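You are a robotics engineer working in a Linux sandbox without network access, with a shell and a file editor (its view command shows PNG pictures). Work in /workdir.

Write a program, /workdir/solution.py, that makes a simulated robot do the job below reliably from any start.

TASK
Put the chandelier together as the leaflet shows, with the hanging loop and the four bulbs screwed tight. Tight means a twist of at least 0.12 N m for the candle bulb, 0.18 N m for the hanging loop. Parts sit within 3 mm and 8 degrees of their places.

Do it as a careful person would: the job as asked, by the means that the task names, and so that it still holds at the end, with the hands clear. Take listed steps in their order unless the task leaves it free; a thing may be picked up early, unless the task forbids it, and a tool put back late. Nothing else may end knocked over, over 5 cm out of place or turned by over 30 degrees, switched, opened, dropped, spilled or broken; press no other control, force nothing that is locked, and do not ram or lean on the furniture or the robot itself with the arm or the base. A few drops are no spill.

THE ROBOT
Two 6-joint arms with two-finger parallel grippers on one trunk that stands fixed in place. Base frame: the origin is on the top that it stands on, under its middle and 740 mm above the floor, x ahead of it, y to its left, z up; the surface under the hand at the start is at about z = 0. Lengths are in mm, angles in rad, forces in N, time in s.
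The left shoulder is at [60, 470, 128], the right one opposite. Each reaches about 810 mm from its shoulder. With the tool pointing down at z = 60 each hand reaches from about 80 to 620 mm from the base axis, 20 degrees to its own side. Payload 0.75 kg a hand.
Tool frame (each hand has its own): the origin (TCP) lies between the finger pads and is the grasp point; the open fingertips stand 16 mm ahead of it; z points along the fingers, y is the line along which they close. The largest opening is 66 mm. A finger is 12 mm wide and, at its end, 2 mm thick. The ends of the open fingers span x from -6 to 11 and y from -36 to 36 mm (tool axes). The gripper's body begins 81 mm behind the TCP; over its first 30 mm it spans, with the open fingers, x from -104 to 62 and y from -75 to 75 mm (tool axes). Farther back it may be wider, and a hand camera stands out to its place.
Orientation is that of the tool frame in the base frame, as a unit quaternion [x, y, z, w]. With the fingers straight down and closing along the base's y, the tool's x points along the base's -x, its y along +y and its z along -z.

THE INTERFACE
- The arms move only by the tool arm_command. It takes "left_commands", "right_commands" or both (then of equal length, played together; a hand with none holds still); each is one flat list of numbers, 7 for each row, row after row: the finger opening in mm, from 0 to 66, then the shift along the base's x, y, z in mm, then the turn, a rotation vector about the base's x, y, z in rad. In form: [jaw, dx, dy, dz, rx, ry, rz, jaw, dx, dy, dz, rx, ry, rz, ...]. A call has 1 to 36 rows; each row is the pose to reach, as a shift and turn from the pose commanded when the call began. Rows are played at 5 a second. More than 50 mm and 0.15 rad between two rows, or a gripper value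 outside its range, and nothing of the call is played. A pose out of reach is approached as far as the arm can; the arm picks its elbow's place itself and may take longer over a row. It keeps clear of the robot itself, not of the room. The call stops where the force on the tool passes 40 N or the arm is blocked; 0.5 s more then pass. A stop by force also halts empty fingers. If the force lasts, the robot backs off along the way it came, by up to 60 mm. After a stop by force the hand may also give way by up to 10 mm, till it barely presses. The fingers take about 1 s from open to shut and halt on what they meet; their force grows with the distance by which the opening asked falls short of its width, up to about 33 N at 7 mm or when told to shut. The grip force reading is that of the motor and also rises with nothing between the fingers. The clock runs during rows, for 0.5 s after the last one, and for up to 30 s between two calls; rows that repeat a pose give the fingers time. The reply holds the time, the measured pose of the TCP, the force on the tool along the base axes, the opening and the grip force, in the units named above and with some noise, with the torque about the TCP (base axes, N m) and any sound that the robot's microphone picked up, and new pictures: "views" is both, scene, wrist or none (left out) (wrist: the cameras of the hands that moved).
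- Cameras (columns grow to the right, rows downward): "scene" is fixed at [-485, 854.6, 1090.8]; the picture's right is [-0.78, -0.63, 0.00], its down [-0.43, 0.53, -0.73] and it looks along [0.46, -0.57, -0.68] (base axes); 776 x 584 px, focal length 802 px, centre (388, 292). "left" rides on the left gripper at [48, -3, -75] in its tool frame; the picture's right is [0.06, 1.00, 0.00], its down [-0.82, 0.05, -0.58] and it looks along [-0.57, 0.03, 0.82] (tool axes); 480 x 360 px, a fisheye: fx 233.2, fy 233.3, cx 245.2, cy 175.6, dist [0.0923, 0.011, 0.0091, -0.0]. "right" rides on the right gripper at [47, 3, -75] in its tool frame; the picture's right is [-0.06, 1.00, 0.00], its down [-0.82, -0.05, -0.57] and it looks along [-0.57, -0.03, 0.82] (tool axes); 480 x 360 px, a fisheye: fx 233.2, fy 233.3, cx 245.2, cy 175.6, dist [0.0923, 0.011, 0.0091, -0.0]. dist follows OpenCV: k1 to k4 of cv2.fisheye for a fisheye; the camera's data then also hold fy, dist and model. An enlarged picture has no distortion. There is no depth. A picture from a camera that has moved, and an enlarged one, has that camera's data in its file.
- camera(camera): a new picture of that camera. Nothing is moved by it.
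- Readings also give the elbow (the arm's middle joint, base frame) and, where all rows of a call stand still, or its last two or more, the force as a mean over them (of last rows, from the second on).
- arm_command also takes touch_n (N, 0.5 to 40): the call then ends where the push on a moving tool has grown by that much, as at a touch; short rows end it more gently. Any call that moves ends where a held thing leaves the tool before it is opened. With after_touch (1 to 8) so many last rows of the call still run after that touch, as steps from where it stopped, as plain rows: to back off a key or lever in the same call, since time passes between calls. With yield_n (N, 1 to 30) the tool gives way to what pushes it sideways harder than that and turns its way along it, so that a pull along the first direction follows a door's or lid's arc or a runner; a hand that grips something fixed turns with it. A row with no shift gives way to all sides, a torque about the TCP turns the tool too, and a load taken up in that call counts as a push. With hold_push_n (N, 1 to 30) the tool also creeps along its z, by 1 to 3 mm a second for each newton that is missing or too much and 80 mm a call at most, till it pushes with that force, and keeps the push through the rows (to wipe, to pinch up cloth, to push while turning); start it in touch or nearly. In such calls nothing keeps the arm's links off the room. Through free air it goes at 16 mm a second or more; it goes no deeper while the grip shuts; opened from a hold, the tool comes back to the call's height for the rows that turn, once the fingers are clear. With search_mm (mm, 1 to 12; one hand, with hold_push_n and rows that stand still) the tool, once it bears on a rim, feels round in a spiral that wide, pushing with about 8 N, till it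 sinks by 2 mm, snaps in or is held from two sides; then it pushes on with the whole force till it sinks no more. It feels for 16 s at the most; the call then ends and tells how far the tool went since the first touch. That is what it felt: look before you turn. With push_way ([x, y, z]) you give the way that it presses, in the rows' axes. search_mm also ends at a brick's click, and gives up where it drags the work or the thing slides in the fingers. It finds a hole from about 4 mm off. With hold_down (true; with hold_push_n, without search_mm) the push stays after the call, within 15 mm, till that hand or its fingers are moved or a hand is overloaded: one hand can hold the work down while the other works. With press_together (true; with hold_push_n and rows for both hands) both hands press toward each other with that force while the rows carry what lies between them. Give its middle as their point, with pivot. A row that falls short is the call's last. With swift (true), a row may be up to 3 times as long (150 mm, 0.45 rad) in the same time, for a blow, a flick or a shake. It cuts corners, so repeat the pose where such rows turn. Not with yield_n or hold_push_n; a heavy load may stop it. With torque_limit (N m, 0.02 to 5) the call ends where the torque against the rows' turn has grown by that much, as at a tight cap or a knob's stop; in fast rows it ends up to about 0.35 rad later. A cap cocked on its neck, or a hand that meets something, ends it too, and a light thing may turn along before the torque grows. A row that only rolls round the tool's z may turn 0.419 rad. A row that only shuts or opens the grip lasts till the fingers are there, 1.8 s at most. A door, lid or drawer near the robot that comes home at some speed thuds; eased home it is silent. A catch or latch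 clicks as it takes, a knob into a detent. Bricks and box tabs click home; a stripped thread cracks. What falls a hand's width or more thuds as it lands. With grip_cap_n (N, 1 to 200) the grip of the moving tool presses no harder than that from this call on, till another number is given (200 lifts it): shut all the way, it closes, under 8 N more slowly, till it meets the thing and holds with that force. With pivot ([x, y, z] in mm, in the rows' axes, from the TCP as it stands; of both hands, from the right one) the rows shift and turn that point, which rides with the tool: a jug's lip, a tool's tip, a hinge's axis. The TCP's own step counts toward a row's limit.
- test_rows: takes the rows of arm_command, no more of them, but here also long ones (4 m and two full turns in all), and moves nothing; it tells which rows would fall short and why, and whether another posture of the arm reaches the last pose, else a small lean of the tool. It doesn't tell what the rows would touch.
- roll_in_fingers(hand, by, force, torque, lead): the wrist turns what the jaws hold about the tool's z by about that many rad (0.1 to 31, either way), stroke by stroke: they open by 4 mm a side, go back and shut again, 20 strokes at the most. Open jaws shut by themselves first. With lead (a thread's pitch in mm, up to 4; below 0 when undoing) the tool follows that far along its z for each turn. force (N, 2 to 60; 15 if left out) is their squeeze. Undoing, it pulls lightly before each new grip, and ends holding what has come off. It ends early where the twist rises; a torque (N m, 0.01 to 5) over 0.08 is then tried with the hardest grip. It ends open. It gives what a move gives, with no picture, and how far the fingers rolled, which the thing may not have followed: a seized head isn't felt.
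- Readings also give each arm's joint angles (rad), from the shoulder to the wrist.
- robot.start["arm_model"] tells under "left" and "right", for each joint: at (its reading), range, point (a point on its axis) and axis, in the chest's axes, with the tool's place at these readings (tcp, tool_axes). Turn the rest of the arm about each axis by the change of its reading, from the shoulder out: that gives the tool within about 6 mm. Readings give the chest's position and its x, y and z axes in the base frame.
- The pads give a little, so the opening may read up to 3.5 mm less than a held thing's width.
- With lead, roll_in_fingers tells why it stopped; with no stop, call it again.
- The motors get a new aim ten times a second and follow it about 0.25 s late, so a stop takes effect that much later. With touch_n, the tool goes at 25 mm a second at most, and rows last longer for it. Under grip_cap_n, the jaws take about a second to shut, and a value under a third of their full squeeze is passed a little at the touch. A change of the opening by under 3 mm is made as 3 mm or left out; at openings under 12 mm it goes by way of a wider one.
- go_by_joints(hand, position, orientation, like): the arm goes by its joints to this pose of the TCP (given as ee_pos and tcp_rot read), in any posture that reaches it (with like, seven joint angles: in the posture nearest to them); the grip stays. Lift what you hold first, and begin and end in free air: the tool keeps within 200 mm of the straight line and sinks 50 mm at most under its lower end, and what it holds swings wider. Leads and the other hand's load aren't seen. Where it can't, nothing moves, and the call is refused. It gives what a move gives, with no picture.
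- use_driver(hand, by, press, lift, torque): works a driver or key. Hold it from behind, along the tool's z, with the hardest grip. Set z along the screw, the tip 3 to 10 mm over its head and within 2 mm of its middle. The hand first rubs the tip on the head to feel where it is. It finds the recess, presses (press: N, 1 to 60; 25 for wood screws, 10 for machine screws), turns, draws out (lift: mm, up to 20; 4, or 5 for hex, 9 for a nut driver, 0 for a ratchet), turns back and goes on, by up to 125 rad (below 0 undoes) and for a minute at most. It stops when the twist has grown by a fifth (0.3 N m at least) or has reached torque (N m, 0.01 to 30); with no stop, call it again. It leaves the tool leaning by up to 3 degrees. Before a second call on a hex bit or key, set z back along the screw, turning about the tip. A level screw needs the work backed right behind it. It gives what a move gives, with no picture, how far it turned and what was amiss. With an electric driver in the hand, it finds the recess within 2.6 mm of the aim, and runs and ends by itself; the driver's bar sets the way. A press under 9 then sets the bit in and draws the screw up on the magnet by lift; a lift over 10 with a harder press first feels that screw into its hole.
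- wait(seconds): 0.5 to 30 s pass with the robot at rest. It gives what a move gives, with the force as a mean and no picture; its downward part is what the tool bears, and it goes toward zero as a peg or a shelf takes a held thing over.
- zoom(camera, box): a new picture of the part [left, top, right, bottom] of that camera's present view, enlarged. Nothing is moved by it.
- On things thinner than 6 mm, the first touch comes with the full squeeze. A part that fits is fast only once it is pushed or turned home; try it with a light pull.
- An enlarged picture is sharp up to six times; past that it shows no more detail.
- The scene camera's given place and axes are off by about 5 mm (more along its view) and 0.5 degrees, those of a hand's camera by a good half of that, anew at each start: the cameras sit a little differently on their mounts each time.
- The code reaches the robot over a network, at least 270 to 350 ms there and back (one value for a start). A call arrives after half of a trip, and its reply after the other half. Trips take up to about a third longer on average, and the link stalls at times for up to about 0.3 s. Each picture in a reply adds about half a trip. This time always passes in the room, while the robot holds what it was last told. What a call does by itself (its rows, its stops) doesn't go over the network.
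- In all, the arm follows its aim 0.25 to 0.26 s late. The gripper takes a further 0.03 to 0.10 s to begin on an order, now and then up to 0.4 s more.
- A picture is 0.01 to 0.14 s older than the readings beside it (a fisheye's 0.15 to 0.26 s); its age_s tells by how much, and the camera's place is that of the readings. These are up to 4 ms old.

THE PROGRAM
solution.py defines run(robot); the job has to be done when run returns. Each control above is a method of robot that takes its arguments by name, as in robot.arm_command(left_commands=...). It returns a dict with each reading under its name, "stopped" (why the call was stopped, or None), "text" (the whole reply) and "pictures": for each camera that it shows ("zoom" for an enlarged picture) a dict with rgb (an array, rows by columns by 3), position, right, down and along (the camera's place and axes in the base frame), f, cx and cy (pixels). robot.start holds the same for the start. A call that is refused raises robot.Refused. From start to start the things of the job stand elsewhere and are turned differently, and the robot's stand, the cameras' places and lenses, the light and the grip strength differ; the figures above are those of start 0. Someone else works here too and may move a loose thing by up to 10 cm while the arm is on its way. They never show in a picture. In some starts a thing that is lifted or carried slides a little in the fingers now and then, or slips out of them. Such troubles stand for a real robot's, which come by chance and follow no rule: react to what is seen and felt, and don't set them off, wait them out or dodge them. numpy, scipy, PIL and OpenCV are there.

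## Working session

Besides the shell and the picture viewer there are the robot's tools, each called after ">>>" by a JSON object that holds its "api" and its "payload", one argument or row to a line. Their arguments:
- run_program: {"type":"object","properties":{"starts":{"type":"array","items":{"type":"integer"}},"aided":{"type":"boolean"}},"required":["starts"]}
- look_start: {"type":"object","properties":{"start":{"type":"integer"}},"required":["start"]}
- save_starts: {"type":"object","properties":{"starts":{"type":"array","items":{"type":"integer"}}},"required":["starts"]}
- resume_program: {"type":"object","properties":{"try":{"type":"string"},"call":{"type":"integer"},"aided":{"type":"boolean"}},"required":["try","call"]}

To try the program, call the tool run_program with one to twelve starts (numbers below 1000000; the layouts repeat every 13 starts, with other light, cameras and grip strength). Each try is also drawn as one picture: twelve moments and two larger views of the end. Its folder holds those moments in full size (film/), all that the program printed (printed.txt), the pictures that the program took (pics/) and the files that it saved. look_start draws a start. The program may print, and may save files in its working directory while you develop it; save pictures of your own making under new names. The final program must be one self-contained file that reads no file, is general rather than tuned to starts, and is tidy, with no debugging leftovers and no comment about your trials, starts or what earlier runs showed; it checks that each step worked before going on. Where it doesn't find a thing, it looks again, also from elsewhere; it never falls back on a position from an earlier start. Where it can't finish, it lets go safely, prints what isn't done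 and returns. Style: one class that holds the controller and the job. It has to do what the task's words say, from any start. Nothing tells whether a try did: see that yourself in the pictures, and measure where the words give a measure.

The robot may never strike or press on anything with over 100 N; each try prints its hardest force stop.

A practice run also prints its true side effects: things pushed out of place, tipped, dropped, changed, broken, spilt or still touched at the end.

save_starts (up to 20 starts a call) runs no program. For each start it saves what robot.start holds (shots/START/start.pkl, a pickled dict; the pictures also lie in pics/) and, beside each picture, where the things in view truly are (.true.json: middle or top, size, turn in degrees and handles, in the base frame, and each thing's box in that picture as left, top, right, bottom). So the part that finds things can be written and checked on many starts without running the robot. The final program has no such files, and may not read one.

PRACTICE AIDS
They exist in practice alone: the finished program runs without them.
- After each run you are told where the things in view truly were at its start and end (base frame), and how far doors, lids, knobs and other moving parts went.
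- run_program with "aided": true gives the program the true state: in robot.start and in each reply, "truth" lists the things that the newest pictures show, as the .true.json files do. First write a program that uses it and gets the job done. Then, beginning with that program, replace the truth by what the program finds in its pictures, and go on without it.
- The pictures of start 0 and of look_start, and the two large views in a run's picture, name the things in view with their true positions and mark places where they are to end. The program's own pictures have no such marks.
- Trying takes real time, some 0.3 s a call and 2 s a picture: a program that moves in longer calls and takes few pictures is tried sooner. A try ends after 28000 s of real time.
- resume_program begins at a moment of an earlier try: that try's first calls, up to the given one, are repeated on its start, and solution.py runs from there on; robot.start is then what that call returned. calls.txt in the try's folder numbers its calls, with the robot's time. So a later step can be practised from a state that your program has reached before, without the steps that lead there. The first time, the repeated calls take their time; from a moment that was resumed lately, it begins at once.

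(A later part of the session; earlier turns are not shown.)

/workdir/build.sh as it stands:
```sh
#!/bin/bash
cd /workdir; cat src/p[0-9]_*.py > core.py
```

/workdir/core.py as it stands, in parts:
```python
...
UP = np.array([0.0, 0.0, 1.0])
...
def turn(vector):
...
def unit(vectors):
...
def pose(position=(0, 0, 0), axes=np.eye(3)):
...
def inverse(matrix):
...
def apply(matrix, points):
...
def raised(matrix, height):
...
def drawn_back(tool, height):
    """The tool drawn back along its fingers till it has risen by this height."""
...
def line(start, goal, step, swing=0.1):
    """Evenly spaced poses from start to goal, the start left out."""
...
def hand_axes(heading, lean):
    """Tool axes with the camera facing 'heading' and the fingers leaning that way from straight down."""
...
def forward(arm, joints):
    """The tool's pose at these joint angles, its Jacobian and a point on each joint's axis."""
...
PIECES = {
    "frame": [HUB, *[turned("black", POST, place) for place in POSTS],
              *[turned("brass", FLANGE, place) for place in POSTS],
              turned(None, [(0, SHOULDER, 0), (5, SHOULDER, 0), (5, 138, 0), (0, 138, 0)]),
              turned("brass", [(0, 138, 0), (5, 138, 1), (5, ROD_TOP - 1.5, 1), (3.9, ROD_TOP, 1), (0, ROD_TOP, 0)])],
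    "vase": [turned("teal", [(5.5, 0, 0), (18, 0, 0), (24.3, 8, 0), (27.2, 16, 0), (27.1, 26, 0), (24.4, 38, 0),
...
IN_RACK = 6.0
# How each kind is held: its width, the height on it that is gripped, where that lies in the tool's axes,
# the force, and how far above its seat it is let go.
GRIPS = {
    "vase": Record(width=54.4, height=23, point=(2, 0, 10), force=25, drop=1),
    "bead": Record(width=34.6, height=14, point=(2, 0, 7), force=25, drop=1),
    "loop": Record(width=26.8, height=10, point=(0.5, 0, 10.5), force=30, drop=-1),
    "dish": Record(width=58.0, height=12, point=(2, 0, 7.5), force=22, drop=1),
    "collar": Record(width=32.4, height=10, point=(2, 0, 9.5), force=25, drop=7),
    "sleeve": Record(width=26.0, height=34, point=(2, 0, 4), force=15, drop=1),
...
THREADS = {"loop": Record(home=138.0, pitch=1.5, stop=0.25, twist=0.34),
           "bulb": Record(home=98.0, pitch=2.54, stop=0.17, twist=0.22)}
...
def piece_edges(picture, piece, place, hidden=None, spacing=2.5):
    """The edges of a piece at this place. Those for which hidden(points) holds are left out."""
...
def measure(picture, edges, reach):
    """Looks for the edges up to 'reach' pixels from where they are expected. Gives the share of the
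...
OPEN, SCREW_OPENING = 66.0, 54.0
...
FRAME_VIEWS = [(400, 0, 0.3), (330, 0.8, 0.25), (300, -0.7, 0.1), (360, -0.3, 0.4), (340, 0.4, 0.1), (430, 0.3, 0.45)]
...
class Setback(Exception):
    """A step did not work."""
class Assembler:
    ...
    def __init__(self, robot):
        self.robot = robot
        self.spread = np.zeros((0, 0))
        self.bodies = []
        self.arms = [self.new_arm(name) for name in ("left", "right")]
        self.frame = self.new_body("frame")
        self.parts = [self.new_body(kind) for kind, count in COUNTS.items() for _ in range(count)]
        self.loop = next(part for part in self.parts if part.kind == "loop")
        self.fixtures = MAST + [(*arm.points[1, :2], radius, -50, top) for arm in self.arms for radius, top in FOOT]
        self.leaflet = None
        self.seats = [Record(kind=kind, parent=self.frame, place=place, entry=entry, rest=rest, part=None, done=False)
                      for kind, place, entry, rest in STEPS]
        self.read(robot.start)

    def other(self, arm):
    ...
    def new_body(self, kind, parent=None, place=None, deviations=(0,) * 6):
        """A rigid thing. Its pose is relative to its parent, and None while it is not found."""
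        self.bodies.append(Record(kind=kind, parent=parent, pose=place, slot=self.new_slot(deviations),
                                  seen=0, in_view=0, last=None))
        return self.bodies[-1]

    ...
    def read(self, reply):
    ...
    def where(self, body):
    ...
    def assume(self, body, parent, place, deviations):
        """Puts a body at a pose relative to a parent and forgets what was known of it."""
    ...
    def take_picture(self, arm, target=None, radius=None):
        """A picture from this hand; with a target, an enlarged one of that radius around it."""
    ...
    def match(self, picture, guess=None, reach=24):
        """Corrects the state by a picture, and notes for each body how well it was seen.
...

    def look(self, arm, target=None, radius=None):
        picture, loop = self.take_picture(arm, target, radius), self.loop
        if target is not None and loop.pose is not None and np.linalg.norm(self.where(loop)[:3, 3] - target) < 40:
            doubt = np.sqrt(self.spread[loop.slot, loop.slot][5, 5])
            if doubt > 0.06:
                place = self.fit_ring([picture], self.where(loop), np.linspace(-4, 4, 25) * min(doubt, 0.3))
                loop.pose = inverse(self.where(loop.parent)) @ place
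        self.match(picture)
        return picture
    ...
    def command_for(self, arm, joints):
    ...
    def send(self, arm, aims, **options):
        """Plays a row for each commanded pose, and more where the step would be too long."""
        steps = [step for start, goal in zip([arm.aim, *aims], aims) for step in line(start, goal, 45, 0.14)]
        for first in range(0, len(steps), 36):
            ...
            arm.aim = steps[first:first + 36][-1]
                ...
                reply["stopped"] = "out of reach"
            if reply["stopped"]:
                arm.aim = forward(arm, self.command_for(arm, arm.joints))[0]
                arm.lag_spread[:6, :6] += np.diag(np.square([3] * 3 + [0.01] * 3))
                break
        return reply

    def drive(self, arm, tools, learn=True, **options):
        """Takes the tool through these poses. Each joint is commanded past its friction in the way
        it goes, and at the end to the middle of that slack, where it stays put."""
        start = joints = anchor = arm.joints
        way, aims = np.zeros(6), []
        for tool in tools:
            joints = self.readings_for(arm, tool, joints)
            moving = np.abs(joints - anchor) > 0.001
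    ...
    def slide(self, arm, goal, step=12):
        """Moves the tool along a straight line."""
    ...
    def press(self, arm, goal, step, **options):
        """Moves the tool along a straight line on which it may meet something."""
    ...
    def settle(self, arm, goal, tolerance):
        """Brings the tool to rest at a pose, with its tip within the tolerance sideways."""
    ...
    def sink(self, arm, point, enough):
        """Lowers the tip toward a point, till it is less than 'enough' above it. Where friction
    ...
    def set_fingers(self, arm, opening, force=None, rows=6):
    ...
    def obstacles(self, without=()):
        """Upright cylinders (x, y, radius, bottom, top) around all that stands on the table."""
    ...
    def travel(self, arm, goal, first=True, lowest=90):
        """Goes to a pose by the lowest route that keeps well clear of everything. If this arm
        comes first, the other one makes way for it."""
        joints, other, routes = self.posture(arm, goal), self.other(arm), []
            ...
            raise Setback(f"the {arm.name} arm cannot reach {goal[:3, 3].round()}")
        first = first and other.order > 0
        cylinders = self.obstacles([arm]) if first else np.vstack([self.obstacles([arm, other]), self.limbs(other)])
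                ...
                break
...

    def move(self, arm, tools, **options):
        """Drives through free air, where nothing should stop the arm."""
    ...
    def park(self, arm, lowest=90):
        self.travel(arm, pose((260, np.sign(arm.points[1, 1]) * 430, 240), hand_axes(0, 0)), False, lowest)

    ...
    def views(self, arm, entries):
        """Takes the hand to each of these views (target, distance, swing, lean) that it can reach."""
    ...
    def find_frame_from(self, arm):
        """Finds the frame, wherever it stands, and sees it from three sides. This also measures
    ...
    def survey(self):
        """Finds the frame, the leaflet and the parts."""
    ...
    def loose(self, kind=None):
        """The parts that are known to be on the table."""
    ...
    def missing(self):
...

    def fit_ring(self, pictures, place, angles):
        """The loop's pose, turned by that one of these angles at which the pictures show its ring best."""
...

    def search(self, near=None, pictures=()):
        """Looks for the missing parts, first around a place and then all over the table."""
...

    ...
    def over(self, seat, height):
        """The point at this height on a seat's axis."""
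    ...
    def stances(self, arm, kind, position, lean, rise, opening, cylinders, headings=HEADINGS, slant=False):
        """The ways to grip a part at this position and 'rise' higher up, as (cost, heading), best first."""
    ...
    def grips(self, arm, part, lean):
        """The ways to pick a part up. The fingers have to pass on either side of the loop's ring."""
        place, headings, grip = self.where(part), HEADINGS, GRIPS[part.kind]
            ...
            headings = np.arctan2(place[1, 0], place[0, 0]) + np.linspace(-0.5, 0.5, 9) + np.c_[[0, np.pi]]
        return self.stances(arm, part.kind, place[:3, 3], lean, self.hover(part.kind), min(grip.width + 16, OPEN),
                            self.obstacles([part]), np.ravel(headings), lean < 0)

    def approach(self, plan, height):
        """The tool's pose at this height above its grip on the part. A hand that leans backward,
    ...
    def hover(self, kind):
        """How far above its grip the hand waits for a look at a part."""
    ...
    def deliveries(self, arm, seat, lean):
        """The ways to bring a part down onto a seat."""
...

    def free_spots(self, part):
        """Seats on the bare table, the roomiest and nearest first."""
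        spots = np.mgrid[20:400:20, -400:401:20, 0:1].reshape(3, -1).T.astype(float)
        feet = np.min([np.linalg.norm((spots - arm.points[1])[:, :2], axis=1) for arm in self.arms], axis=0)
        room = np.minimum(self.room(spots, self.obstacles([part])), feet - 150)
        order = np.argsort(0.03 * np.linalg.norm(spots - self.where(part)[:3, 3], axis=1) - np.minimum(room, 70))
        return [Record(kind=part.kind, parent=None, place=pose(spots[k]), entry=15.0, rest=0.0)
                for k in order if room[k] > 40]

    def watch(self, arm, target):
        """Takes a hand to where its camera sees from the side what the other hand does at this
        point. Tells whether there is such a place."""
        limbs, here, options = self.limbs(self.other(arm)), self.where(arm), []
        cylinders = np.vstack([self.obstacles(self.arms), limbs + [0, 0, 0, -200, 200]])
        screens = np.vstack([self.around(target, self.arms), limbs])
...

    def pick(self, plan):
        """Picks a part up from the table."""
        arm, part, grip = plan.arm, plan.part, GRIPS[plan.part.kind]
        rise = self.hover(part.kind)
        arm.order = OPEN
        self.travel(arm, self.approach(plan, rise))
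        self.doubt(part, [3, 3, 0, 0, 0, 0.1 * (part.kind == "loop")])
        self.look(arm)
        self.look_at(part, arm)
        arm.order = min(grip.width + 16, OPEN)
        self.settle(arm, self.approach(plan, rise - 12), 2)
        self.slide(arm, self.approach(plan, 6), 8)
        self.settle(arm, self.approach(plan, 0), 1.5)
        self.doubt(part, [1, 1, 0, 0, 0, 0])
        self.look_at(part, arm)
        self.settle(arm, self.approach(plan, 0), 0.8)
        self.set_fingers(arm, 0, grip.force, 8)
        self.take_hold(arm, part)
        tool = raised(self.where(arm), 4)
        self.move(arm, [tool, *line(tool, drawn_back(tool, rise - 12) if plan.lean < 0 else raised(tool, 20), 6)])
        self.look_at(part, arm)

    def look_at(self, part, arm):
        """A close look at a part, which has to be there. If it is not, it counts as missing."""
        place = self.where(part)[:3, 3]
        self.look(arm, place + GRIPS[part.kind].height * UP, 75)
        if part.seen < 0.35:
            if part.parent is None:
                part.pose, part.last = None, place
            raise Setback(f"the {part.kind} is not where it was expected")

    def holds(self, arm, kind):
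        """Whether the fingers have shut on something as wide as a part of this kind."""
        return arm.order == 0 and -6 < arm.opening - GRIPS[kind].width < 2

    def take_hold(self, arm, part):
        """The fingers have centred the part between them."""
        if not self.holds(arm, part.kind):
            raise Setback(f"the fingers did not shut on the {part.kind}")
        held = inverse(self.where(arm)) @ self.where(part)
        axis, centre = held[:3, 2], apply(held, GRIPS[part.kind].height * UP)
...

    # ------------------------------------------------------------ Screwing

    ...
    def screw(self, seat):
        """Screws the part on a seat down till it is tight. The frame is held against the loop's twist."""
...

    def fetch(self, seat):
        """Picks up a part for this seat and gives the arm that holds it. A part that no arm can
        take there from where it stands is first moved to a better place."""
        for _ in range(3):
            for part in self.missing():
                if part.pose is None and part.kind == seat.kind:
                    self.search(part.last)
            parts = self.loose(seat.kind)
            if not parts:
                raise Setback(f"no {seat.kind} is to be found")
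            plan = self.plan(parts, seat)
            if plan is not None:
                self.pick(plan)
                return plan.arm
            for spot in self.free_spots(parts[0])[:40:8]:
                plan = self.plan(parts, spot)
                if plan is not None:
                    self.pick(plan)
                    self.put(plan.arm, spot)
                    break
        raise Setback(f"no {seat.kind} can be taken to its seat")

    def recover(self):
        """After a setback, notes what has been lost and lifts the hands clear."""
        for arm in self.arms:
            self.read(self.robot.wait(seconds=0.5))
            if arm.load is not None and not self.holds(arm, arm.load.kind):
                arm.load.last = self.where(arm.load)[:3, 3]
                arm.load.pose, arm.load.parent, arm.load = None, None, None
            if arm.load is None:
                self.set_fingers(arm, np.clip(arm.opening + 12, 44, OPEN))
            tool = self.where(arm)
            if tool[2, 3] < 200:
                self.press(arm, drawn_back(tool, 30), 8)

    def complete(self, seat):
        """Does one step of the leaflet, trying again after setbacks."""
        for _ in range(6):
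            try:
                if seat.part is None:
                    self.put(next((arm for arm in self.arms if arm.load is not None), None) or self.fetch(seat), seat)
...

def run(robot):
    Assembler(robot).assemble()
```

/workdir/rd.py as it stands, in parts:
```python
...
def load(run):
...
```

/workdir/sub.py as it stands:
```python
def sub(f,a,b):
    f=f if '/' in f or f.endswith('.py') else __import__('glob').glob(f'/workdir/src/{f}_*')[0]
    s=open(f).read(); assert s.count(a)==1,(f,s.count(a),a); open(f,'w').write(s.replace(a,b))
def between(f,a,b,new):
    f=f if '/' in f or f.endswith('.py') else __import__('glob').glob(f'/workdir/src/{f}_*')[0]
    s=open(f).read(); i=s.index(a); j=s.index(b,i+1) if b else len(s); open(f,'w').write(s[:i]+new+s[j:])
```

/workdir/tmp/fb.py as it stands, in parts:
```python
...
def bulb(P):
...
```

```bash
cd /workdir && python - <<'EOF'
from sub import *
# shapes
sub('p2','''force=25, drop=7),''','''force=25, drop=10),''')
sub('p2','''# the force, and how far above its seat it is let go.''','''# the force, and how far above its seat it is let go. The collar's keeps the fingertips out of the dish.''')
# estimate
sub('p5','''seen=0, in_view=0, last=None))''','''seen=0, in_view=0, last=None, tried=[]))''')
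sub('p5','''        self.leaflet = None
        self.seats''','''        self.leaflet, self.holes = None, []
        self.seats''')
between('p5','''    def look(self, arm, target=None''',None,'''    def best_place(self, pictures, pieces, places, reach):
        """That one of a body's possible poses at which the pictures show these pieces of it best."""
        return max(places, key=lambda place: sum(
            measure(picture, piece_edges(picture, piece, place @ piece.place), reach).share ** 2
            for picture in pictures for piece in pieces))

    def fit_ring(self, pictures, place, angles):
        """The loop's pose, turned by that one of these angles at which the pictures show its ring best."""
        return self.best_place(pictures, PIECES["loop"][1:], [place @ pose(axes=turn(angle * UP)) for angle in angles], 4)

    def fit_load(self, picture):
        """Looks for a load that has slid or tilted in the fingers. Where that helps, it is taken to lie there."""
        arm, part = picture.arm, picture.arm.load
        tool, before, seen = self.where(arm), part.pose, part.seen
        pivot = pose(apply(before, GRIPS[part.kind].height * UP))
        places = [tool @ pivot @ pose((x, 0, z), turn([0, tilt, 0])) @ inverse(pivot) @ before
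                  for tilt in np.linspace(-0.6, 0.6, 11) for x in (-5, 0, 5) for z in (-5, 0, 5, 10)]
        for place in (inverse(tool) @ self.best_place([picture], PIECES[part.kind][:1], places, 12), before):
            self.assume(part, arm, place, [2.5, 0.6, 2.5, 0.02, 0.06, 0.1 * (part.kind == "loop")])
            self.match(picture)
            if part.seen > seen + 0.1:
                break

    def look(self, arm, target=None, radius=None):
        """Takes a picture and corrects the state by it."""
        picture, loop = self.take_picture(arm, target, radius), self.loop
        if target is not None and loop.pose is not None and np.linalg.norm(self.where(loop)[:3, 3] - target) < 40:
            doubt = np.sqrt(self.spread[loop.slot, loop.slot][5, 5])
            if doubt > 0.06:
                place = self.fit_ring([picture], self.where(loop), np.linspace(-4, 4, 25) * min(doubt, 0.3))
                loop.pose = inverse(self.where(loop.parent)) @ place
        self.match(picture)
        if arm.load is not None and arm.load.seen < 0.3:
            self.fit_load(picture)
        return picture

    def look_closely(self, arms, target, bodies, radius=65):
        """Looks at a point with each of these hands. Tells whether all the bodies were seen."""
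        seen = []
        for arm in arms:
            self.look(arm, target, radius)
            seen.append([body.seen for body in bodies])
        return (np.mean(seen, axis=0) + np.max(seen, axis=0)).min() > 0.6

''')
between('p7','''    def fit_ring(''','''    def search(''','')
# motion
sub('p6','''            if reply["stopped"]:
                arm.aim = forward(arm, self.command_for(arm, arm.joints))[0]
                arm.lag_spread[:6, :6] += np.diag(np.square([3] * 3 + [0.01] * 3))
                break
        return reply
''','''            if reply["stopped"]:
                arm.aim = forward(arm, self.command_for(arm, arm.joints))[0]
                arm.lag_spread[:6, :6] += np.diag(np.square([3] * 3 + [0.01] * 3))
                break
        for hand in self.arms:
            if hand.load is not None and hand.order == 0 and not self.holds(hand, hand.load.kind):
                raise Setback(f"the {hand.load.kind} has slipped out of the fingers")
        return reply

    def holds(self, arm, kind):
        """Whether the fingers have shut on something about as wide as a part of this kind."""
        return arm.order == 0 and -8 < arm.opening - GRIPS[kind].width < 2
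''')
sub('p6','''first = first and other.order > 0''','''first = first and (other.order > 0 or other.load is not None)''')
sub('p6','''        comes first, the other one makes way for it."""''','''        comes first, the other one makes way for it, unless it holds the frame."""''')
sub('p6','''        self.travel(arm, pose((260, np.sign(arm.points[1, 1]) * 430, 240), hand_axes(0, 0)), False, lowest)''','''        goal = pose((260, np.sign(arm.points[1, 1]) * 430, 240), hand_axes(0, 0))
        if np.linalg.norm((self.where(arm) - goal)[:3, 3]) > 20:
            self.travel(arm, goal, False, lowest)''')
# planning
between('p8','''        return self.stances(arm, part.kind, place[:3, 3], lean, self.hover''','''    def approach(''','''        ways = self.stances(arm, part.kind, place[:3, 3], lean, self.hover(part.kind), min(grip.width + 16, OPEN),
                            self.obstacles([part]), np.ravel(headings), lean < 0)
        return sorted((cost + sum(3 * np.exp(-3 * np.linalg.norm(hand_axes(heading, lean) - axes)) for axes in part.tried),
                       heading) for cost, heading in ways)

''')
sub('p8','''        """The ways to pick a part up. The fingers have to pass on either side of the loop's ring."""''','''        """The ways to pick a part up, those like an earlier attempt last. The fingers have to pass
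        on either side of the loop's ring."""''')
between('p8','''    def free_spots(''','''    def watch(''','''    def free_spots(self, part):
        """Seats on the bare table, the roomiest and nearest first. For a bulb, the empty holes of the rack."""
        if part.kind == "bulb":
            taken = np.reshape([bulb.pose[:3, 3] for bulb in self.loose("bulb")], (-1, 3))
            return [Record(kind="bulb", parent=None, place=pose(hole), entry=20.0, rest=IN_RACK)
                    for hole in self.holes[::-1] if (np.linalg.norm(taken - hole, axis=1) > 30).all()]
        spots = np.mgrid[20:400:20, -400:401:20, 0:1].reshape(3, -1).T.astype(float)
        feet = np.min([np.linalg.norm((spots - arm.points[1])[:, :2], axis=1) for arm in self.arms], axis=0)
        room = np.minimum(self.room(spots, self.obstacles([part])), feet - 150)
        order = np.argsort(0.03 * np.linalg.norm(spots - self.where(part)[:3, 3], axis=1) - np.minimum(room, 70))
        return [Record(kind=part.kind, parent=None, place=pose(spots[k]), entry=15.0, rest=0.0)
                for k in order if room[k] > 40][:80:8]

''')
between('p8','''    def pick(self, plan):''','''    # ------------------------------------------------------------ Screwing''','''    def pick(self, plan):
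        """Picks a part up from the table."""
        arm, part, grip = plan.arm, plan.part, GRIPS[plan.part.kind]
        rise = self.hover(part.kind)
        part.tried.append(hand_axes(plan.heading, plan.lean))
        arm.order = OPEN
        self.travel(arm, self.approach(plan, rise))
        self.doubt(part, [3, 3, 0, 0, 0, 0.1 * (part.kind == "loop")])
        self.look(arm)
        self.look_at(part, arm)
        arm.order = min(grip.width + 16, OPEN)
        self.settle(arm, self.approach(plan, rise - 12), 2)
        self.slide(arm, self.approach(plan, 6), 8)
        self.settle(arm, self.approach(plan, 0), 1.5)
        self.doubt(part, [1, 1, 0, 0, 0, 0])
        self.look_at(part, arm)
        self.settle(arm, self.approach(plan, 0), 0.8)
        self.set_fingers(arm, 0, grip.force, 8)
        self.take_hold(arm, part)
        tool = raised(self.where(arm), 4)
        self.move(arm, [tool, *line(tool, drawn_back(tool, rise - 12) if plan.lean < 0 else raised(tool, 20), 6)])
        self.look(arm, apply(self.where(part), grip.height * UP), 75)

    def look_at(self, part, arm):
        """A close look at a part on the table. If it is not there, it counts as missing."""
        if not self.look_closely([arm], apply(part.pose, GRIPS[part.kind].height * UP), [part], 75):
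            self.lose(part)
            raise Setback(f"the {part.kind} is not where it was expected")

    def lose(self, part):
        part.last = self.where(part)[:3, 3]
        part.pose, part.parent, part.tried = None, None, []

    def take_hold(self, arm, part):
        """The fingers have centred the part between them."""
        if not self.holds(arm, part.kind):
            raise Setback(f"the fingers did not shut on the {part.kind}")
        if part.kind == "bulb":
            self.holes.append(part.pose[:3, 3] * [1, 1, 0])
        held = inverse(self.where(arm)) @ part.pose
        axis, centre = held[:3, 2], apply(held, GRIPS[part.kind].height * UP)
        axes = turn(np.cross(axis, unit(axis * [1, 0, 1]))) @ held[:3, :3]
        held = pose(centre * [1, 0, 1] - GRIPS[part.kind].height * axes[:, 2], axes)
        self.assume(part, arm, held, [1.5, 0.6, 1.5, 0.015, 0.04, 0.03 * (part.kind == "loop")])
        arm.load = part

    def lean(self, arm):
        """How far the hand leans when its load is upright."""
        return np.arctan2(-arm.load.pose[0, 2], -arm.load.pose[2, 2])

    def carry_pose(self, arm, position, heading):
        """The tool's pose that holds its load upright at this position."""
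        axes = hand_axes(heading, self.lean(arm))
        axes = turn(np.cross(axes @ arm.load.pose[:3, 2], UP)) @ axes
        return pose(position - axes @ arm.load.pose[:3, 3], axes)

    def enter(self, arm, seat, goal, eyes):
        """Brings the load onto the top of its rod or post. goal(height) is the tool's pose for it."""
        part, lean, depth = arm.load, self.lean(arm), min(seat.entry - seat.rest + 1, 8)
        for attempt in range(6):
            self.doubt(part, [2, 0.2, 2, 0.005, 0.08, 0.03 * (part.kind == "loop")])
            self.doubt(self.frame, [1, 1, 0, 0, 0, 0.01])
            if not self.look_closely(eyes, self.over(seat, seat.entry + 15), [part, self.frame]):
                raise Setback(f"the {part.kind} or its seat is not where it was expected")
            if abs(self.lean(arm) - lean) > 0.15:
                raise Setback(f"the {part.kind} has turned in the fingers")
            self.settle(arm, goal(seat.entry + 6), 1.0)
            self.look_closely(eyes, self.over(seat, seat.entry + 10), [part])
            aside = pose(turn(2.1 * attempt * UP)[0] * (attempt > 1))
            self.settle(arm, aside @ goal(seat.entry + 6), 0.6)
            self.sink(arm, apply(aside, self.over(seat, seat.entry - depth)), depth - 4)
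            self.doubt(part, [1, 0.1, 1.5, 0.005, 0.06, 0])
            self.doubt(self.frame, [0.7, 0.7, 0, 0, 0, 0.007])
            seen = self.look_closely(eyes, self.over(seat, seat.entry + 5), [part])
            x, y, z = apply(inverse(self.frame.pose @ seat.place), self.where(part)[:3, 3])
            if seen and np.hypot(x, y) < 2.5 and z < seat.entry - 2.5:
                return
            self.press(arm, raised(self.where(arm), max(seat.entry + 15 - z, 10)), 5)
        raise Setback(f"the {part.kind} does not go onto its seat")

    def lower(self, arm, seat, goal):
        """Lowers the load to where it is let go. The joints' friction can feel like a first touch."""
        height = seat.rest + GRIPS[seat.kind].drop
        for force in (18, 22, 26):
            self.press(arm, goal(height), 5, touch_n=force)
            if self.where(arm.load)[2, 3] < self.over(seat, height + 8)[2]:
                return self.sink(arm, self.over(seat, height), 2)
        self.press(arm, goal(seat.entry + 20), 5)
        raise Setback(f"the {seat.kind} sticks on its way down")

    def put(self, arm, seat):
        """Sets the load down on a seat and makes sure that it sits there."""
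        part, ways = arm.load, self.deliveries(arm, seat, self.lean(arm))
        if not ways:
            raise Setback(f"the {part.kind} cannot be brought to its seat as it is held")

        def goal(height):
            return self.carry_pose(arm, self.over(seat, height), ways[0][1])

        eyes = [arm]
        self.travel(arm, goal(seat.entry + 20))
        if seat.parent is not None:
            eyes += [self.other(arm)] * self.watch(self.other(arm), self.over(seat, seat.entry + 10))
            self.enter(arm, seat, goal, eyes)
        self.lower(arm, seat, goal)
        self.set_fingers(arm, min(GRIPS[part.kind].width + 6, OPEN))
        self.let_go(arm, seat)
        self.slide(arm, raised(self.where(arm), max(seat.entry - seat.rest, self.hover(part.kind) - 20) + 20), 10)
        if not (self.look_closely(eyes, self.over(seat, seat.rest + 25), [part]) and self.sits(seat)):
            raise Setback(f"the {part.kind} does not sit as it should")

    def let_go(self, arm, seat):
        """The load is taken to have dropped onto this seat."""
        part, held = arm.load, inverse(self.where(seat.parent)) @ self.where(arm.load)
        place = pose(apply(seat.place, seat.rest * UP), turn(np.arctan2(held[1, 0], held[0, 0]) * UP))
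        self.assume(part, seat.parent, place, [1, 1, 2, 0.02, 0.02, 0.05 * (part.kind == "loop")])
        self.doubt(self.frame, [1, 1, 0, 0, 0, 0.01])
        arm.load, seat.part, part.tried = None, part, []

    def sits(self, seat):
        """Whether the part on a seat is within 3 mm and 8 degrees of its place, or of its way down its thread."""
        place = inverse(seat.place) @ seat.part.pose
        lowest = THREADS[seat.kind].home if seat.kind in THREADS else seat.rest
        off = place[:3, 3] - np.clip(place[2, 3], lowest, seat.rest) * UP
        return seat.parent is None or np.linalg.norm(off) < 3 and place[2, 2] > np.cos(np.radians(8))

''')
between('p9','''    def fetch(self, seat):''','''def run(robot):''','''    def fetch(self, seat):
        """Puts a part on this seat. A part that no arm can take there from where it stands is only
        moved to a better place."""
        if not self.loose(seat.kind):
            self.search()
        parts = self.loose(seat.kind)
        if not parts:
            raise Setback(f"no {seat.kind} is to be found")
        for target in [seat, *self.free_spots(parts[0])]:
            plan = self.plan(parts, target)
            if plan is not None:
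                self.pick(plan)
                return self.put(plan.arm, target)
        raise Setback(f"no {seat.kind} can be taken to its seat")

    def set_down(self, arm):
        """Puts the load back on the table or in its rack, so that it can be gripped anew."""
        self.look(arm, self.where(arm.load)[:3, 3], 75)
        for spot in self.free_spots(arm.load):
            if self.deliveries(arm, spot, self.lean(arm)):
                return self.put(arm, spot)
        raise Setback(f"there is no place to set the {arm.load.kind} down")

    def free_hands(self):
        """Notes what has slipped away, lifts the empty hands clear and sets down what is still held."""
        self.read(self.robot.wait(seconds=0.5))
        for arm in self.arms:
            part = arm.load
            if part is not None and not self.holds(arm, part.kind):
                below = [seat for seat in self.seats if seat.kind == part.kind and seat.part is None
                         and np.linalg.norm((self.over(seat, 0) - self.where(part)[:3, 3])[:2]) < 12]
                if below:
                    self.let_go(arm, below[0])
                else:
                    self.lose(part)
                arm.load = None
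        for arm in sorted(self.arms, key=lambda hand: hand.load is not None):
            tool = self.where(arm)
            if arm.load is not None:
                self.set_down(arm)
                continue
            if arm.order == 0:
                self.set_fingers(arm, min(arm.opening + 6, OPEN))
            if tool[2, 3] < 180:
                at_frame = self.frame.pose is not None and np.linalg.norm((tool - self.frame.pose)[:2, 3]) < 140
                self.press(arm, raised(tool, 50) if at_frame else drawn_back(tool, 40), 8)

    def inspect(self):
        """Looks the frame over with both hands, and takes back each step whose part is not in its place."""
        seats, scores = [seat for seat in self.seats if seat.part is not None], []
        bodies = [self.frame] + [seat.part for seat in seats]
        self.doubt(self.frame, [3, 3, 0, 0, 0, 0.03])
        for arm in self.arms:
            middle, arm.order = self.frame.pose[:3, 3] + 70 * UP, OPEN
            for _ in self.views(arm, [(middle, *view) for view in FRAME_VIEWS[:3]]):
                self.look(arm, middle, 170)
                scores.append([body.seen for body in bodies])
        seen = np.max(scores, axis=0) > 0.35
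        if not seen[0]:
            self.doubt(self.frame, [40, 40, 0, 0, 0, 0.2])
            self.find_frame_from(self.arms[0])
            raise Setback("the frame has been moved")
        for seat, there in zip(seats, seen[1:]):
            if not (there and self.sits(seat)):
                self.lose(seat.part)
                seat.part, seat.done = None, False

    def recover(self):
        """After a setback, frees the hands and finds out anew where things are."""
        self.free_hands()
        self.inspect()
        for part in self.missing():
            if part.pose is None:
                self.search(part.last)

    def complete(self, seat):
        """Does one step of the leaflet. It tries again after a setback."""
        troubled = False
        for _ in range(10):
            try:
                if troubled:
                    self.recover()
                    troubled = False
                if not all(earlier.done for earlier in self.seats[:self.seats.index(seat)]):
                    return
                if seat.part is None:
                    self.fetch(seat)
                if seat.part is not None:
                    if seat.kind in THREADS:
                        self.screw(seat)
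                    seat.done = True
                    return
            except (Setback, self.robot.Refused) as setback:
                print(f"Setback: {setback}.")
                troubled = True
        raise Setback(f"the {seat.kind} could not be fitted")

    def to_do(self):
        return [seat for seat in self.seats if not seat.done]

    def assemble(self):
        """Does the steps in their order, looks the result over and leaves the hands clear."""
        try:
            self.survey()
            for _ in range(2 * len(self.seats)):
                if self.to_do():
                    self.complete(self.to_do()[0])
                    if not self.to_do():
                        self.inspect()
        except (Setback, self.robot.Refused) as setback:
            print(f"Giving up: {setback}.")
        for action, *arms in [(self.free_hands,), *[(self.park, arm) for arm in self.arms]]:
            try:
                action(*arms)
            except (Setback, self.robot.Refused) as setback:
                print(f"Setback: {setback}.")
        left = [seat.kind for seat in self.to_do()]
        print("Not done: " + ", ".join(left) + "." if left else "The chandelier is put together.")


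''')
EOF
./build.sh && python -c "import core"
```

```text
(no output)
```

```bash
cd /workdir && ls && wc -l src/* core.py devfull.py && cat build.sh && cat solution.py | head -60
```

```text
__pycache__
build.sh
calls.py
core.py
devfull.py
devlog.py
devrun.py
devx.py
dv.py
e1.py
fit.py
jq.py
mont.py
old
ov.py
pics
plot.py
pr.sh
rd.py
replay.py
runs
shots
solution.py
src
start0
stats.py
sub.py
tmp
viz.py
   107 src/p1_geometry.py
   146 src/p2_shapes.py
   253 src/p3_pictures.py
    33 src/p4_const.py
   266 src/p5_estimate.py
   241 src/p6_motion.py
    95 src/p7_survey.py
   362 src/p8_handle.py
   124 src/p9_job.py
  1627 core.py
    74 devfull.py
  3328 total
#!/bin/bash
cd /workdir; cat src/p[0-9]_*.py > core.py
import sys; sys.path.insert(0,'/workdir')
from devfull import *
class Drop(Full):
    at=None
    def rows(s,arm,aims):
        r=super().rows(arm,aims)
        if s.at is not None and arm.load is not None and len(aims)>8:
            v=np.reshape(r[arm.name+'_commands'],(-1,7)); k=int(s.at*len(v)); v[k:,0]=min(GRIPS[arm.load.kind].width+10,66); s.at=None; arm.order=v[-1,0]
            s.p('  DROP at',(arm.aim[:3,3]+v[min(k+1,len(v)-1),1:4]))
            return {arm.name+'_commands':v.ravel().tolist()}
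        return r
    def assemble(s):
        s.survey(); rng=np.random.default_rng(int(s.robot.start['left_ee_pos'][0]*10))
        for k in rng.permutation([0,1,2,4,8,12,13,17]):
            seat=s.seats[k]
            try:
                plan=s.plan(s.loose(seat.kind),seat)
                if plan is None: continue
                s.pick(plan); arm,part=plan.arm,plan.part
                ways=s.deliveries(arm,seat,plan.lean)
                if s.other(arm).order>0: s.park(s.other(arm))
                s.at=rng.uniform(0.05,0.7); s.travel(arm,s.carry_pose(arm,s.over(seat,seat.entry+20),ways[0][1]))
                part.pose=part.parent=arm.load=None; s.set_fingers(arm,66)
            except Setback as e:
                s.at=None; s.recover()
                for a in s.arms:
                    if a.load is not None: s.set_fingers(a,66); a.load.pose=a.load.parent=None; a.load=None
        for a in s.arms: s.park(a,200)
        s.save('dropped'); s.p('SCAN')
        for a in s.arms:
            s.scan(a); s.scan(a,0.5); s.park(a,200)
def run(robot): go(Drop(robot))
```

```bash
cd /workdir && cat src/p1*.py src/p2*.py
```

```text
"""Puts the chandelier together with two arms and their hand cameras.

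Every picture is matched against models of the parts. One Kalman filter turns the matches into the
places of the parts, their places in the fingers, and the errors of the joints and camera mounts.
Poses are 4 x 4 matrices in the base frame; lengths are in mm and angles in rad.
"""
from types import SimpleNamespace as Record

import cv2
import numpy as np
from scipy.linalg import block_diag
from scipy.ndimage import maximum_filter1d
from scipy.spatial.transform import Rotation

UP = np.array([0.0, 0.0, 1.0])


# ---------------------------------------------------------------- Poses

def turn(vector):
    return Rotation.from_rotvec(vector).as_matrix()


def turn_vector(matrix):
    return Rotation.from_matrix(matrix).as_rotvec()


def unit(vectors):
    return vectors / np.linalg.norm(vectors, axis=-1, keepdims=True)


def pose(position=(0, 0, 0), axes=np.eye(3)):
    matrix = np.eye(4)
    matrix[:3, :3], matrix[:3, 3] = axes, position
    return matrix


def inverse(matrix):
    return pose(-matrix[:3, 3] @ matrix[:3, :3], matrix[:3, :3].T)


def apply(matrix, points):
    return np.asarray(points) @ matrix[:3, :3].T + matrix[:3, 3]


def raised(matrix, height):
    return pose(height * UP) @ matrix


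def drawn_back(tool, height):
    """The tool drawn back along its fingers till it has risen by this height."""
    return tool @ pose(height / tool[2, 2] * UP)


def nudged(matrix, twist):
    """The pose shifted by twist[:3] and turned about its own origin by twist[3:]."""
    return pose(matrix[:3, 3] + twist[:3], turn(twist[3:]) @ matrix[:3, :3])


def difference(a, b):
    """The twist that takes pose b to pose a."""
    return np.r_[a[:3, 3] - b[:3, 3], turn_vector(a[:3, :3] @ b[:3, :3].T)]


def line(start, goal, step, swing=0.1):
    """Evenly spaced poses from start to goal, the start left out."""
    twist = difference(goal, start)
    count = int(max(np.linalg.norm(twist[:3]) / step, np.linalg.norm(twist[3:]) / swing)) + 1
    return [nudged(start, twist * (k + 1) / count) for k in range(count)]


def carry(lever):
    """Maps the twist of a point to that of another point on the same body, 'lever' away."""
    matrix = np.eye(6)
    matrix[:3, 3:] = np.cross(np.eye(3), lever).T
    return matrix


def hand_axes(heading, lean):
    """Tool axes with the camera facing 'heading' and the fingers leaning that way from straight down."""
    return turn(heading * UP) @ turn([0, -lean, 0]) @ np.diag([-1.0, 1.0, -1.0])


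def forward(arm, joints):
    """The tool's pose at these joint angles, its Jacobian and a point on each joint's axis."""
    link, axes, points = np.eye(4), [], []
    for point, axis, rotation in zip(arm.points, arm.axes, turn(arm.axes * (joints - arm.at)[:, None])):
        axes.append(link[:3, :3] @ axis)
        points.append(apply(link, point))
        link = link @ pose(point - rotation @ point, rotation)
    tool, axes, points = link @ arm.home, np.array(axes), np.array(points)
    return tool, np.vstack([np.cross(axes, tool[:3, 3] - points).T, axes.T]), points


def solve(arm, tool, joints):
    """The joint angles for this pose of the tool, in the posture nearest to the given ones."""
    weights = np.array([1, 1, 1, 200, 200, 200])
    for _ in range(40):
        reached, jacobian, _ = forward(arm, joints)
        miss, jacobian = weights * difference(tool, reached), weights[:, None] * jacobian
        if np.linalg.norm(miss) < 0.01:
            break
        step = np.linalg.solve(jacobian.T @ jacobian + 4 * np.eye(6), jacobian.T @ miss)
        joints = joints + step * min(1, 0.4 / np.abs(step).max())
    return joints


# ---------------------------------------------------------------- Shapes

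def turned(material, section, place=np.eye(4)):
    """A piece that is round about its z. The section is a loop of (radius, height, sharp edge)."""
    section = np.array(section, float)
    corners, sharp = section[:, :2], section[:, 2] > 0
    sides = np.roll(corners, -1, axis=0) - corners
    normals = unit(sides[:, ::-1] * [1, -1])
    before = np.roll(normals, 1, axis=0)
    outward = (before + normals) / (1 + (before * normals).sum(1, keepdims=True))
    middle = (corners[:, 1].min() + corners[:, 1].max()) / 2
    around = np.arange(8) * np.pi / 4
    rims = [(corners[:, 0].max() * np.cos(a), corners[:, 0].max() * np.sin(a), z)
            for a in around for z in (corners[:, 1].min(), corners[:, 1].max())]
    return Record(material=material, place=place, rims=np.array(rims), corners=corners, sharp=sharp, sides=sides, normals=normals,
                  core=corners - 0.15 * outward * np.where(corners[:, :1] > 0, 1, [0, 1]), middle=middle * UP,
                  size=np.linalg.norm(corners - [0, middle], axis=1).max())


def hides(piece, points, eye):
    """Which of the points the piece hides from the eye, all in the piece's own axes."""
    way = eye - points
    (r, z), (dr, dz) = piece.core.T, (np.roll(piece.core, -1, axis=0) - piece.core).T
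    dz = np.where(np.abs(dz) < 1e-3, 1e-3, dz)
    rise = np.where(np.abs(way[:, 2:]) < 1e-2, 1e-2, way[:, 2:])
    slant = way[:, :2] / rise
    level = points[:, None, :2] + slant[:, None] * (z - points[:, 2:])[..., None]
    drift = slant[:, None] * dz[:, None]
    a = (drift ** 2).sum(-1) - dr ** 2 + 1e-12
    b = (level * drift).sum(-1) - r * dr
    square = b ** 2 - a * ((level ** 2).sum(-1) - r ** 2)
    hidden = np.zeros(len(points), bool)
    for sign in (-1, 1):
        share = (sign * np.sqrt(np.maximum(square, 0)) - b) / a
        ahead = (z + share * dz - points[:, 2:]) / rise
        hidden |= ((square > 0) & (share >= 0) & (share <= 1) & (ahead > 0) & (ahead < 1)).any(1)
    return hidden


def outline(piece, eye, spacing):
    """The edges that the eye sees, in the piece's own axes: points, their outward normals square
    to the line of sight, and whether the background lies beyond them."""
    distance, heading = np.hypot(eye[0], eye[1]), np.arctan2(eye[1], eye[0])
    lean = distance * piece.normals[:, 0]
    offset = (piece.normals * (piece.corners - [0, eye[2]])).sum(1)
    rows = []
    for i, (r, z) in enumerate(piece.corners):
        if r > 0:
            count = int(np.clip(2 * np.pi * r / spacing, 12, 120))
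            angle = (np.arange(count) + 0.5) * 2 * np.pi / count
            faces = [lean[k] * np.cos(angle) > offset[k] for k in (i - 1, i)]
            convex = piece.sides[i - 1] @ piece.normals[i] > 0
            angle = angle[(faces[0] != faces[1]) & convex | faces[0] & faces[1] & piece.sharp[i]]
            rim = [r, z, *(piece.normals[i - 1] + piece.normals[i]), 0, 1, 0]
            rows += [[a, *rim] for a in angle]
        if lean[i] > abs(offset[i]):
            count = int(np.linalg.norm(piece.sides[i]) / spacing + 0.5)
            angle, flank = np.arccos(offset[i] / lean[i]), [*piece.normals[i], piece.sides[i, 0], 0, piece.sides[i, 1]]
            rows += [[a, *(piece.corners[i] + (k + 0.5) / count * piece.sides[i]), *flank]
                     for k in range(count) for a in (-angle, angle)]
    angle, r, z, out_r, out_z, way_r, way_around, way_z = np.reshape(rows, (-1, 8)).T[..., None]
    radial = np.hstack([np.cos(angle + heading), np.sin(angle + heading), 0 * angle])
    points = r * radial + z * UP
    normals = unit(np.cross(points - eye, way_r * radial + way_around * np.cross(UP, radial) + way_z * UP))
    normals *= np.where((normals * (out_r * radial + out_z * UP)).sum(1, keepdims=True) < 0, -1, 1)
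    seen = ~hides(piece, points, eye)
    points, normals = points[seen], normals[seen]
    return points, normals, ~hides(piece, eye + 3 * (points + 0.6 * normals - eye), eye)


POSTS = [pose((88.39 * x, 88.39 * y, 0)) for x, y in ((1, 1), (-1, 1), (-1, -1), (1, -1))]
SHOULDER, POST_TOP, ROD_TOP = 42.0, 113.0, 150.7
HUB = turned("brass", [(0, 0, 0), (27, 0, 0), (33.3, 10, 1), (33.3, 25.5, 1), (19, 36, 0), (20, 36, 1),
                       (20, SHOULDER, 1), (0, SHOULDER, 0)])
POST = [(0, SHOULDER, 0), (9.5, SHOULDER, 1), (9.5, POST_TOP - 1, 0), (8.5, POST_TOP, 0), (7.2, POST_TOP, 0),
        (6.2, POST_TOP - 1, 1), (6.2, POST_TOP - 15, 0), (0, POST_TOP - 15, 0)]
FLANGE = [(0, SHOULDER - 3, 0), (16, SHOULDER - 3, 1), (16, SHOULDER, 1), (0, SHOULDER, 0)]
RING = [(16 + 3.45 * np.cos(a), 3.45 * np.sin(a), 0) for a in np.arange(12) * np.pi / 6]
PIECES = {
    "frame": [HUB, *[turned("black", POST, place) for place in POSTS],
              *[turned("brass", FLANGE, place) for place in POSTS],
              turned(None, [(0, SHOULDER, 0), (5, SHOULDER, 0), (5, 138, 0), (0, 138, 0)]),
              turned("brass", [(0, 138, 0), (5, 138, 1), (5, ROD_TOP - 1.5, 1), (3.9, ROD_TOP, 1), (0, ROD_TOP, 0)])],
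    "vase": [turned("teal", [(5.5, 0, 0), (18, 0, 0), (24.3, 8, 0), (27.2, 16, 0), (27.1, 26, 0), (24.4, 38, 0),
                             (18.7, 52, 0), (13, 68, 1), (6.5, 68, 1), (5.5, 67, 1)])],
    "bead": [turned("brown", [(5.5, 0, 0), (11, 0, 0), (15.9, 5, 0), (17.3, 11, 0), (17.3, 17, 0), (15.9, 23, 0),
                              (11, 28, 1), (6.6, 28, 1), (5.5, 26.9, 1)])],
    "loop": [turned("brass", [(0, 0, 0), (13.4, 0, 1), (13.4, 15, 1), (8, 20, 1), (0, 20, 0)]),
             turned("brass", RING, pose((0, 0, 36), turn([np.pi / 2, 0, 0])))],
    "dish": [turned("brass", [(10.2, 0, 0), (21.5, 0, 1), (29, 7.5, 1), (29, 17, 1), (27.8, 17, 0), (27.8, 8.5, 1),
                              (21, 2.3, 1), (10.2, 2.3, 0)])],
    "collar": [turned("black", [(10.1, 0, 0), (15, 0, 0), (16.2, 2.3, 0), (16.2, 13.7, 0), (15, 16, 1), (11, 16, 1),
                                (10.1, 15.1, 1)])],
    "sleeve": [turned("cream", [(10.6, 0, 0), (13, 0, 1), (13, 50, 1), (10.6, 50, 1)])],
    "bulb": [turned("white", [(0, 13.5, 0), (8.8, 13.5, 1), (10.6, 21.4, 0), (14.9, 31.4, 0), (16.8, 36.4, 0),
                              (17.5, 43.4, 0), (16.3, 59.4, 0), (10.8, 73.4, 0), (4.6, 86.3, 0), (2.5, 88, 0), (0, 88, 0)]),
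             turned("white", [(0, 0, 0), (3, 0, 0), (5.65, 2.5, 0), (5.65, 13.5, 0), (0, 13.5, 0)])],
}
COUNTS = {"bulb": 4, "vase": 1, "dish": 4, "loop": 1, "bead": 1, "collar": 4, "sleeve": 4}
IN_RACK = 6.0

# How each kind is held: its width, the height on it that is gripped, where that lies in the tool's axes,
# the force, and how far above its seat it is let go. The collar's keeps the fingertips out of the dish.
GRIPS = {
    "vase": Record(width=54.4, height=23, point=(2, 0, 10), force=25, drop=1),
    "bead": Record(width=34.6, height=14, point=(2, 0, 7), force=25, drop=1),
    "loop": Record(width=26.8, height=10, point=(0.5, 0, 10.5), force=30, drop=-1),
    "dish": Record(width=58.0, height=12, point=(2, 0, 7.5), force=22, drop=1),
    "collar": Record(width=32.4, height=10, point=(2, 0, 9.5), force=25, drop=10),
    "sleeve": Record(width=26.0, height=34, point=(2, 0, 4), force=15, drop=1),
    "bulb": Record(width=35.0, height=45, point=(0.5, 0, 4), force=22, drop=-1),
    "post": Record(width=19.0, height=90, point=(2, 0, 4), force=20, drop=0),
}

# The threads: the height of the part when it is screwed home, the pitch, and in N m the rise of the twist
# that ends a stroke and the twist that the part is then given, well over the 0.18 and 0.12 asked for.
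THREADS = {"loop": Record(home=138.0, pitch=1.5, stop=0.25, twist=0.34),
           "bulb": Record(home=98.0, pitch=2.54, stop=0.17, twist=0.22)}

# The leaflet's steps: the kind of part, the rod or post, the height where it enters, the height where it rests.
STEPS = ([(kind, np.eye(4), ROD_TOP, rest) for kind, rest in (("vase", 42), ("bead", 110), ("loop", 145.7))]
         + [(kind, post, POST_TOP, rest) for kind, rest in (("dish", 42), ("collar", 44.3), ("sleeve", 60.3), ("bulb", 106))
            for post in POSTS])
LEAFLET = Record(width=420.0, length=297.0, slope=np.radians(50))

# A cone around a finger, from its tip backward, for when the other hand's camera sees it.
FINGER_CONE = turned(None, [(0, 0, 0), (6, 0, 0), (26, 76, 0), (0, 76, 0)])

# The outline of a finger as its camera sees it, in the tool's axes, with y counted from its face.
FINGER = np.array([(12.8, 18, -14), (7.2, 3.2, 16), (7.2, 0, 16), (-2.25, 0, 16), (-21.1, 5.4, -34)])


def finger_outline(side, opening):
    return (FINGER + [0, opening / 2, 0]) * [1, side, 1]


def behind_fingers(points, eye, opening):
    """Which of the points a finger hides from the eye, all in the tool's axes."""
    rays, hidden = unit(points - eye), np.zeros(len(points), bool)
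    for side in (-1, 1):
        corners = finger_outline(side, opening) - eye
        borders = side * unit(np.cross(corners[[1, 3, 4]], corners[[0, 2, 3]]))
        hidden |= (rays @ borders.T > -0.012).all(1) & (side * points[:, 1] > opening / 2 - 3)
    return hidden
```

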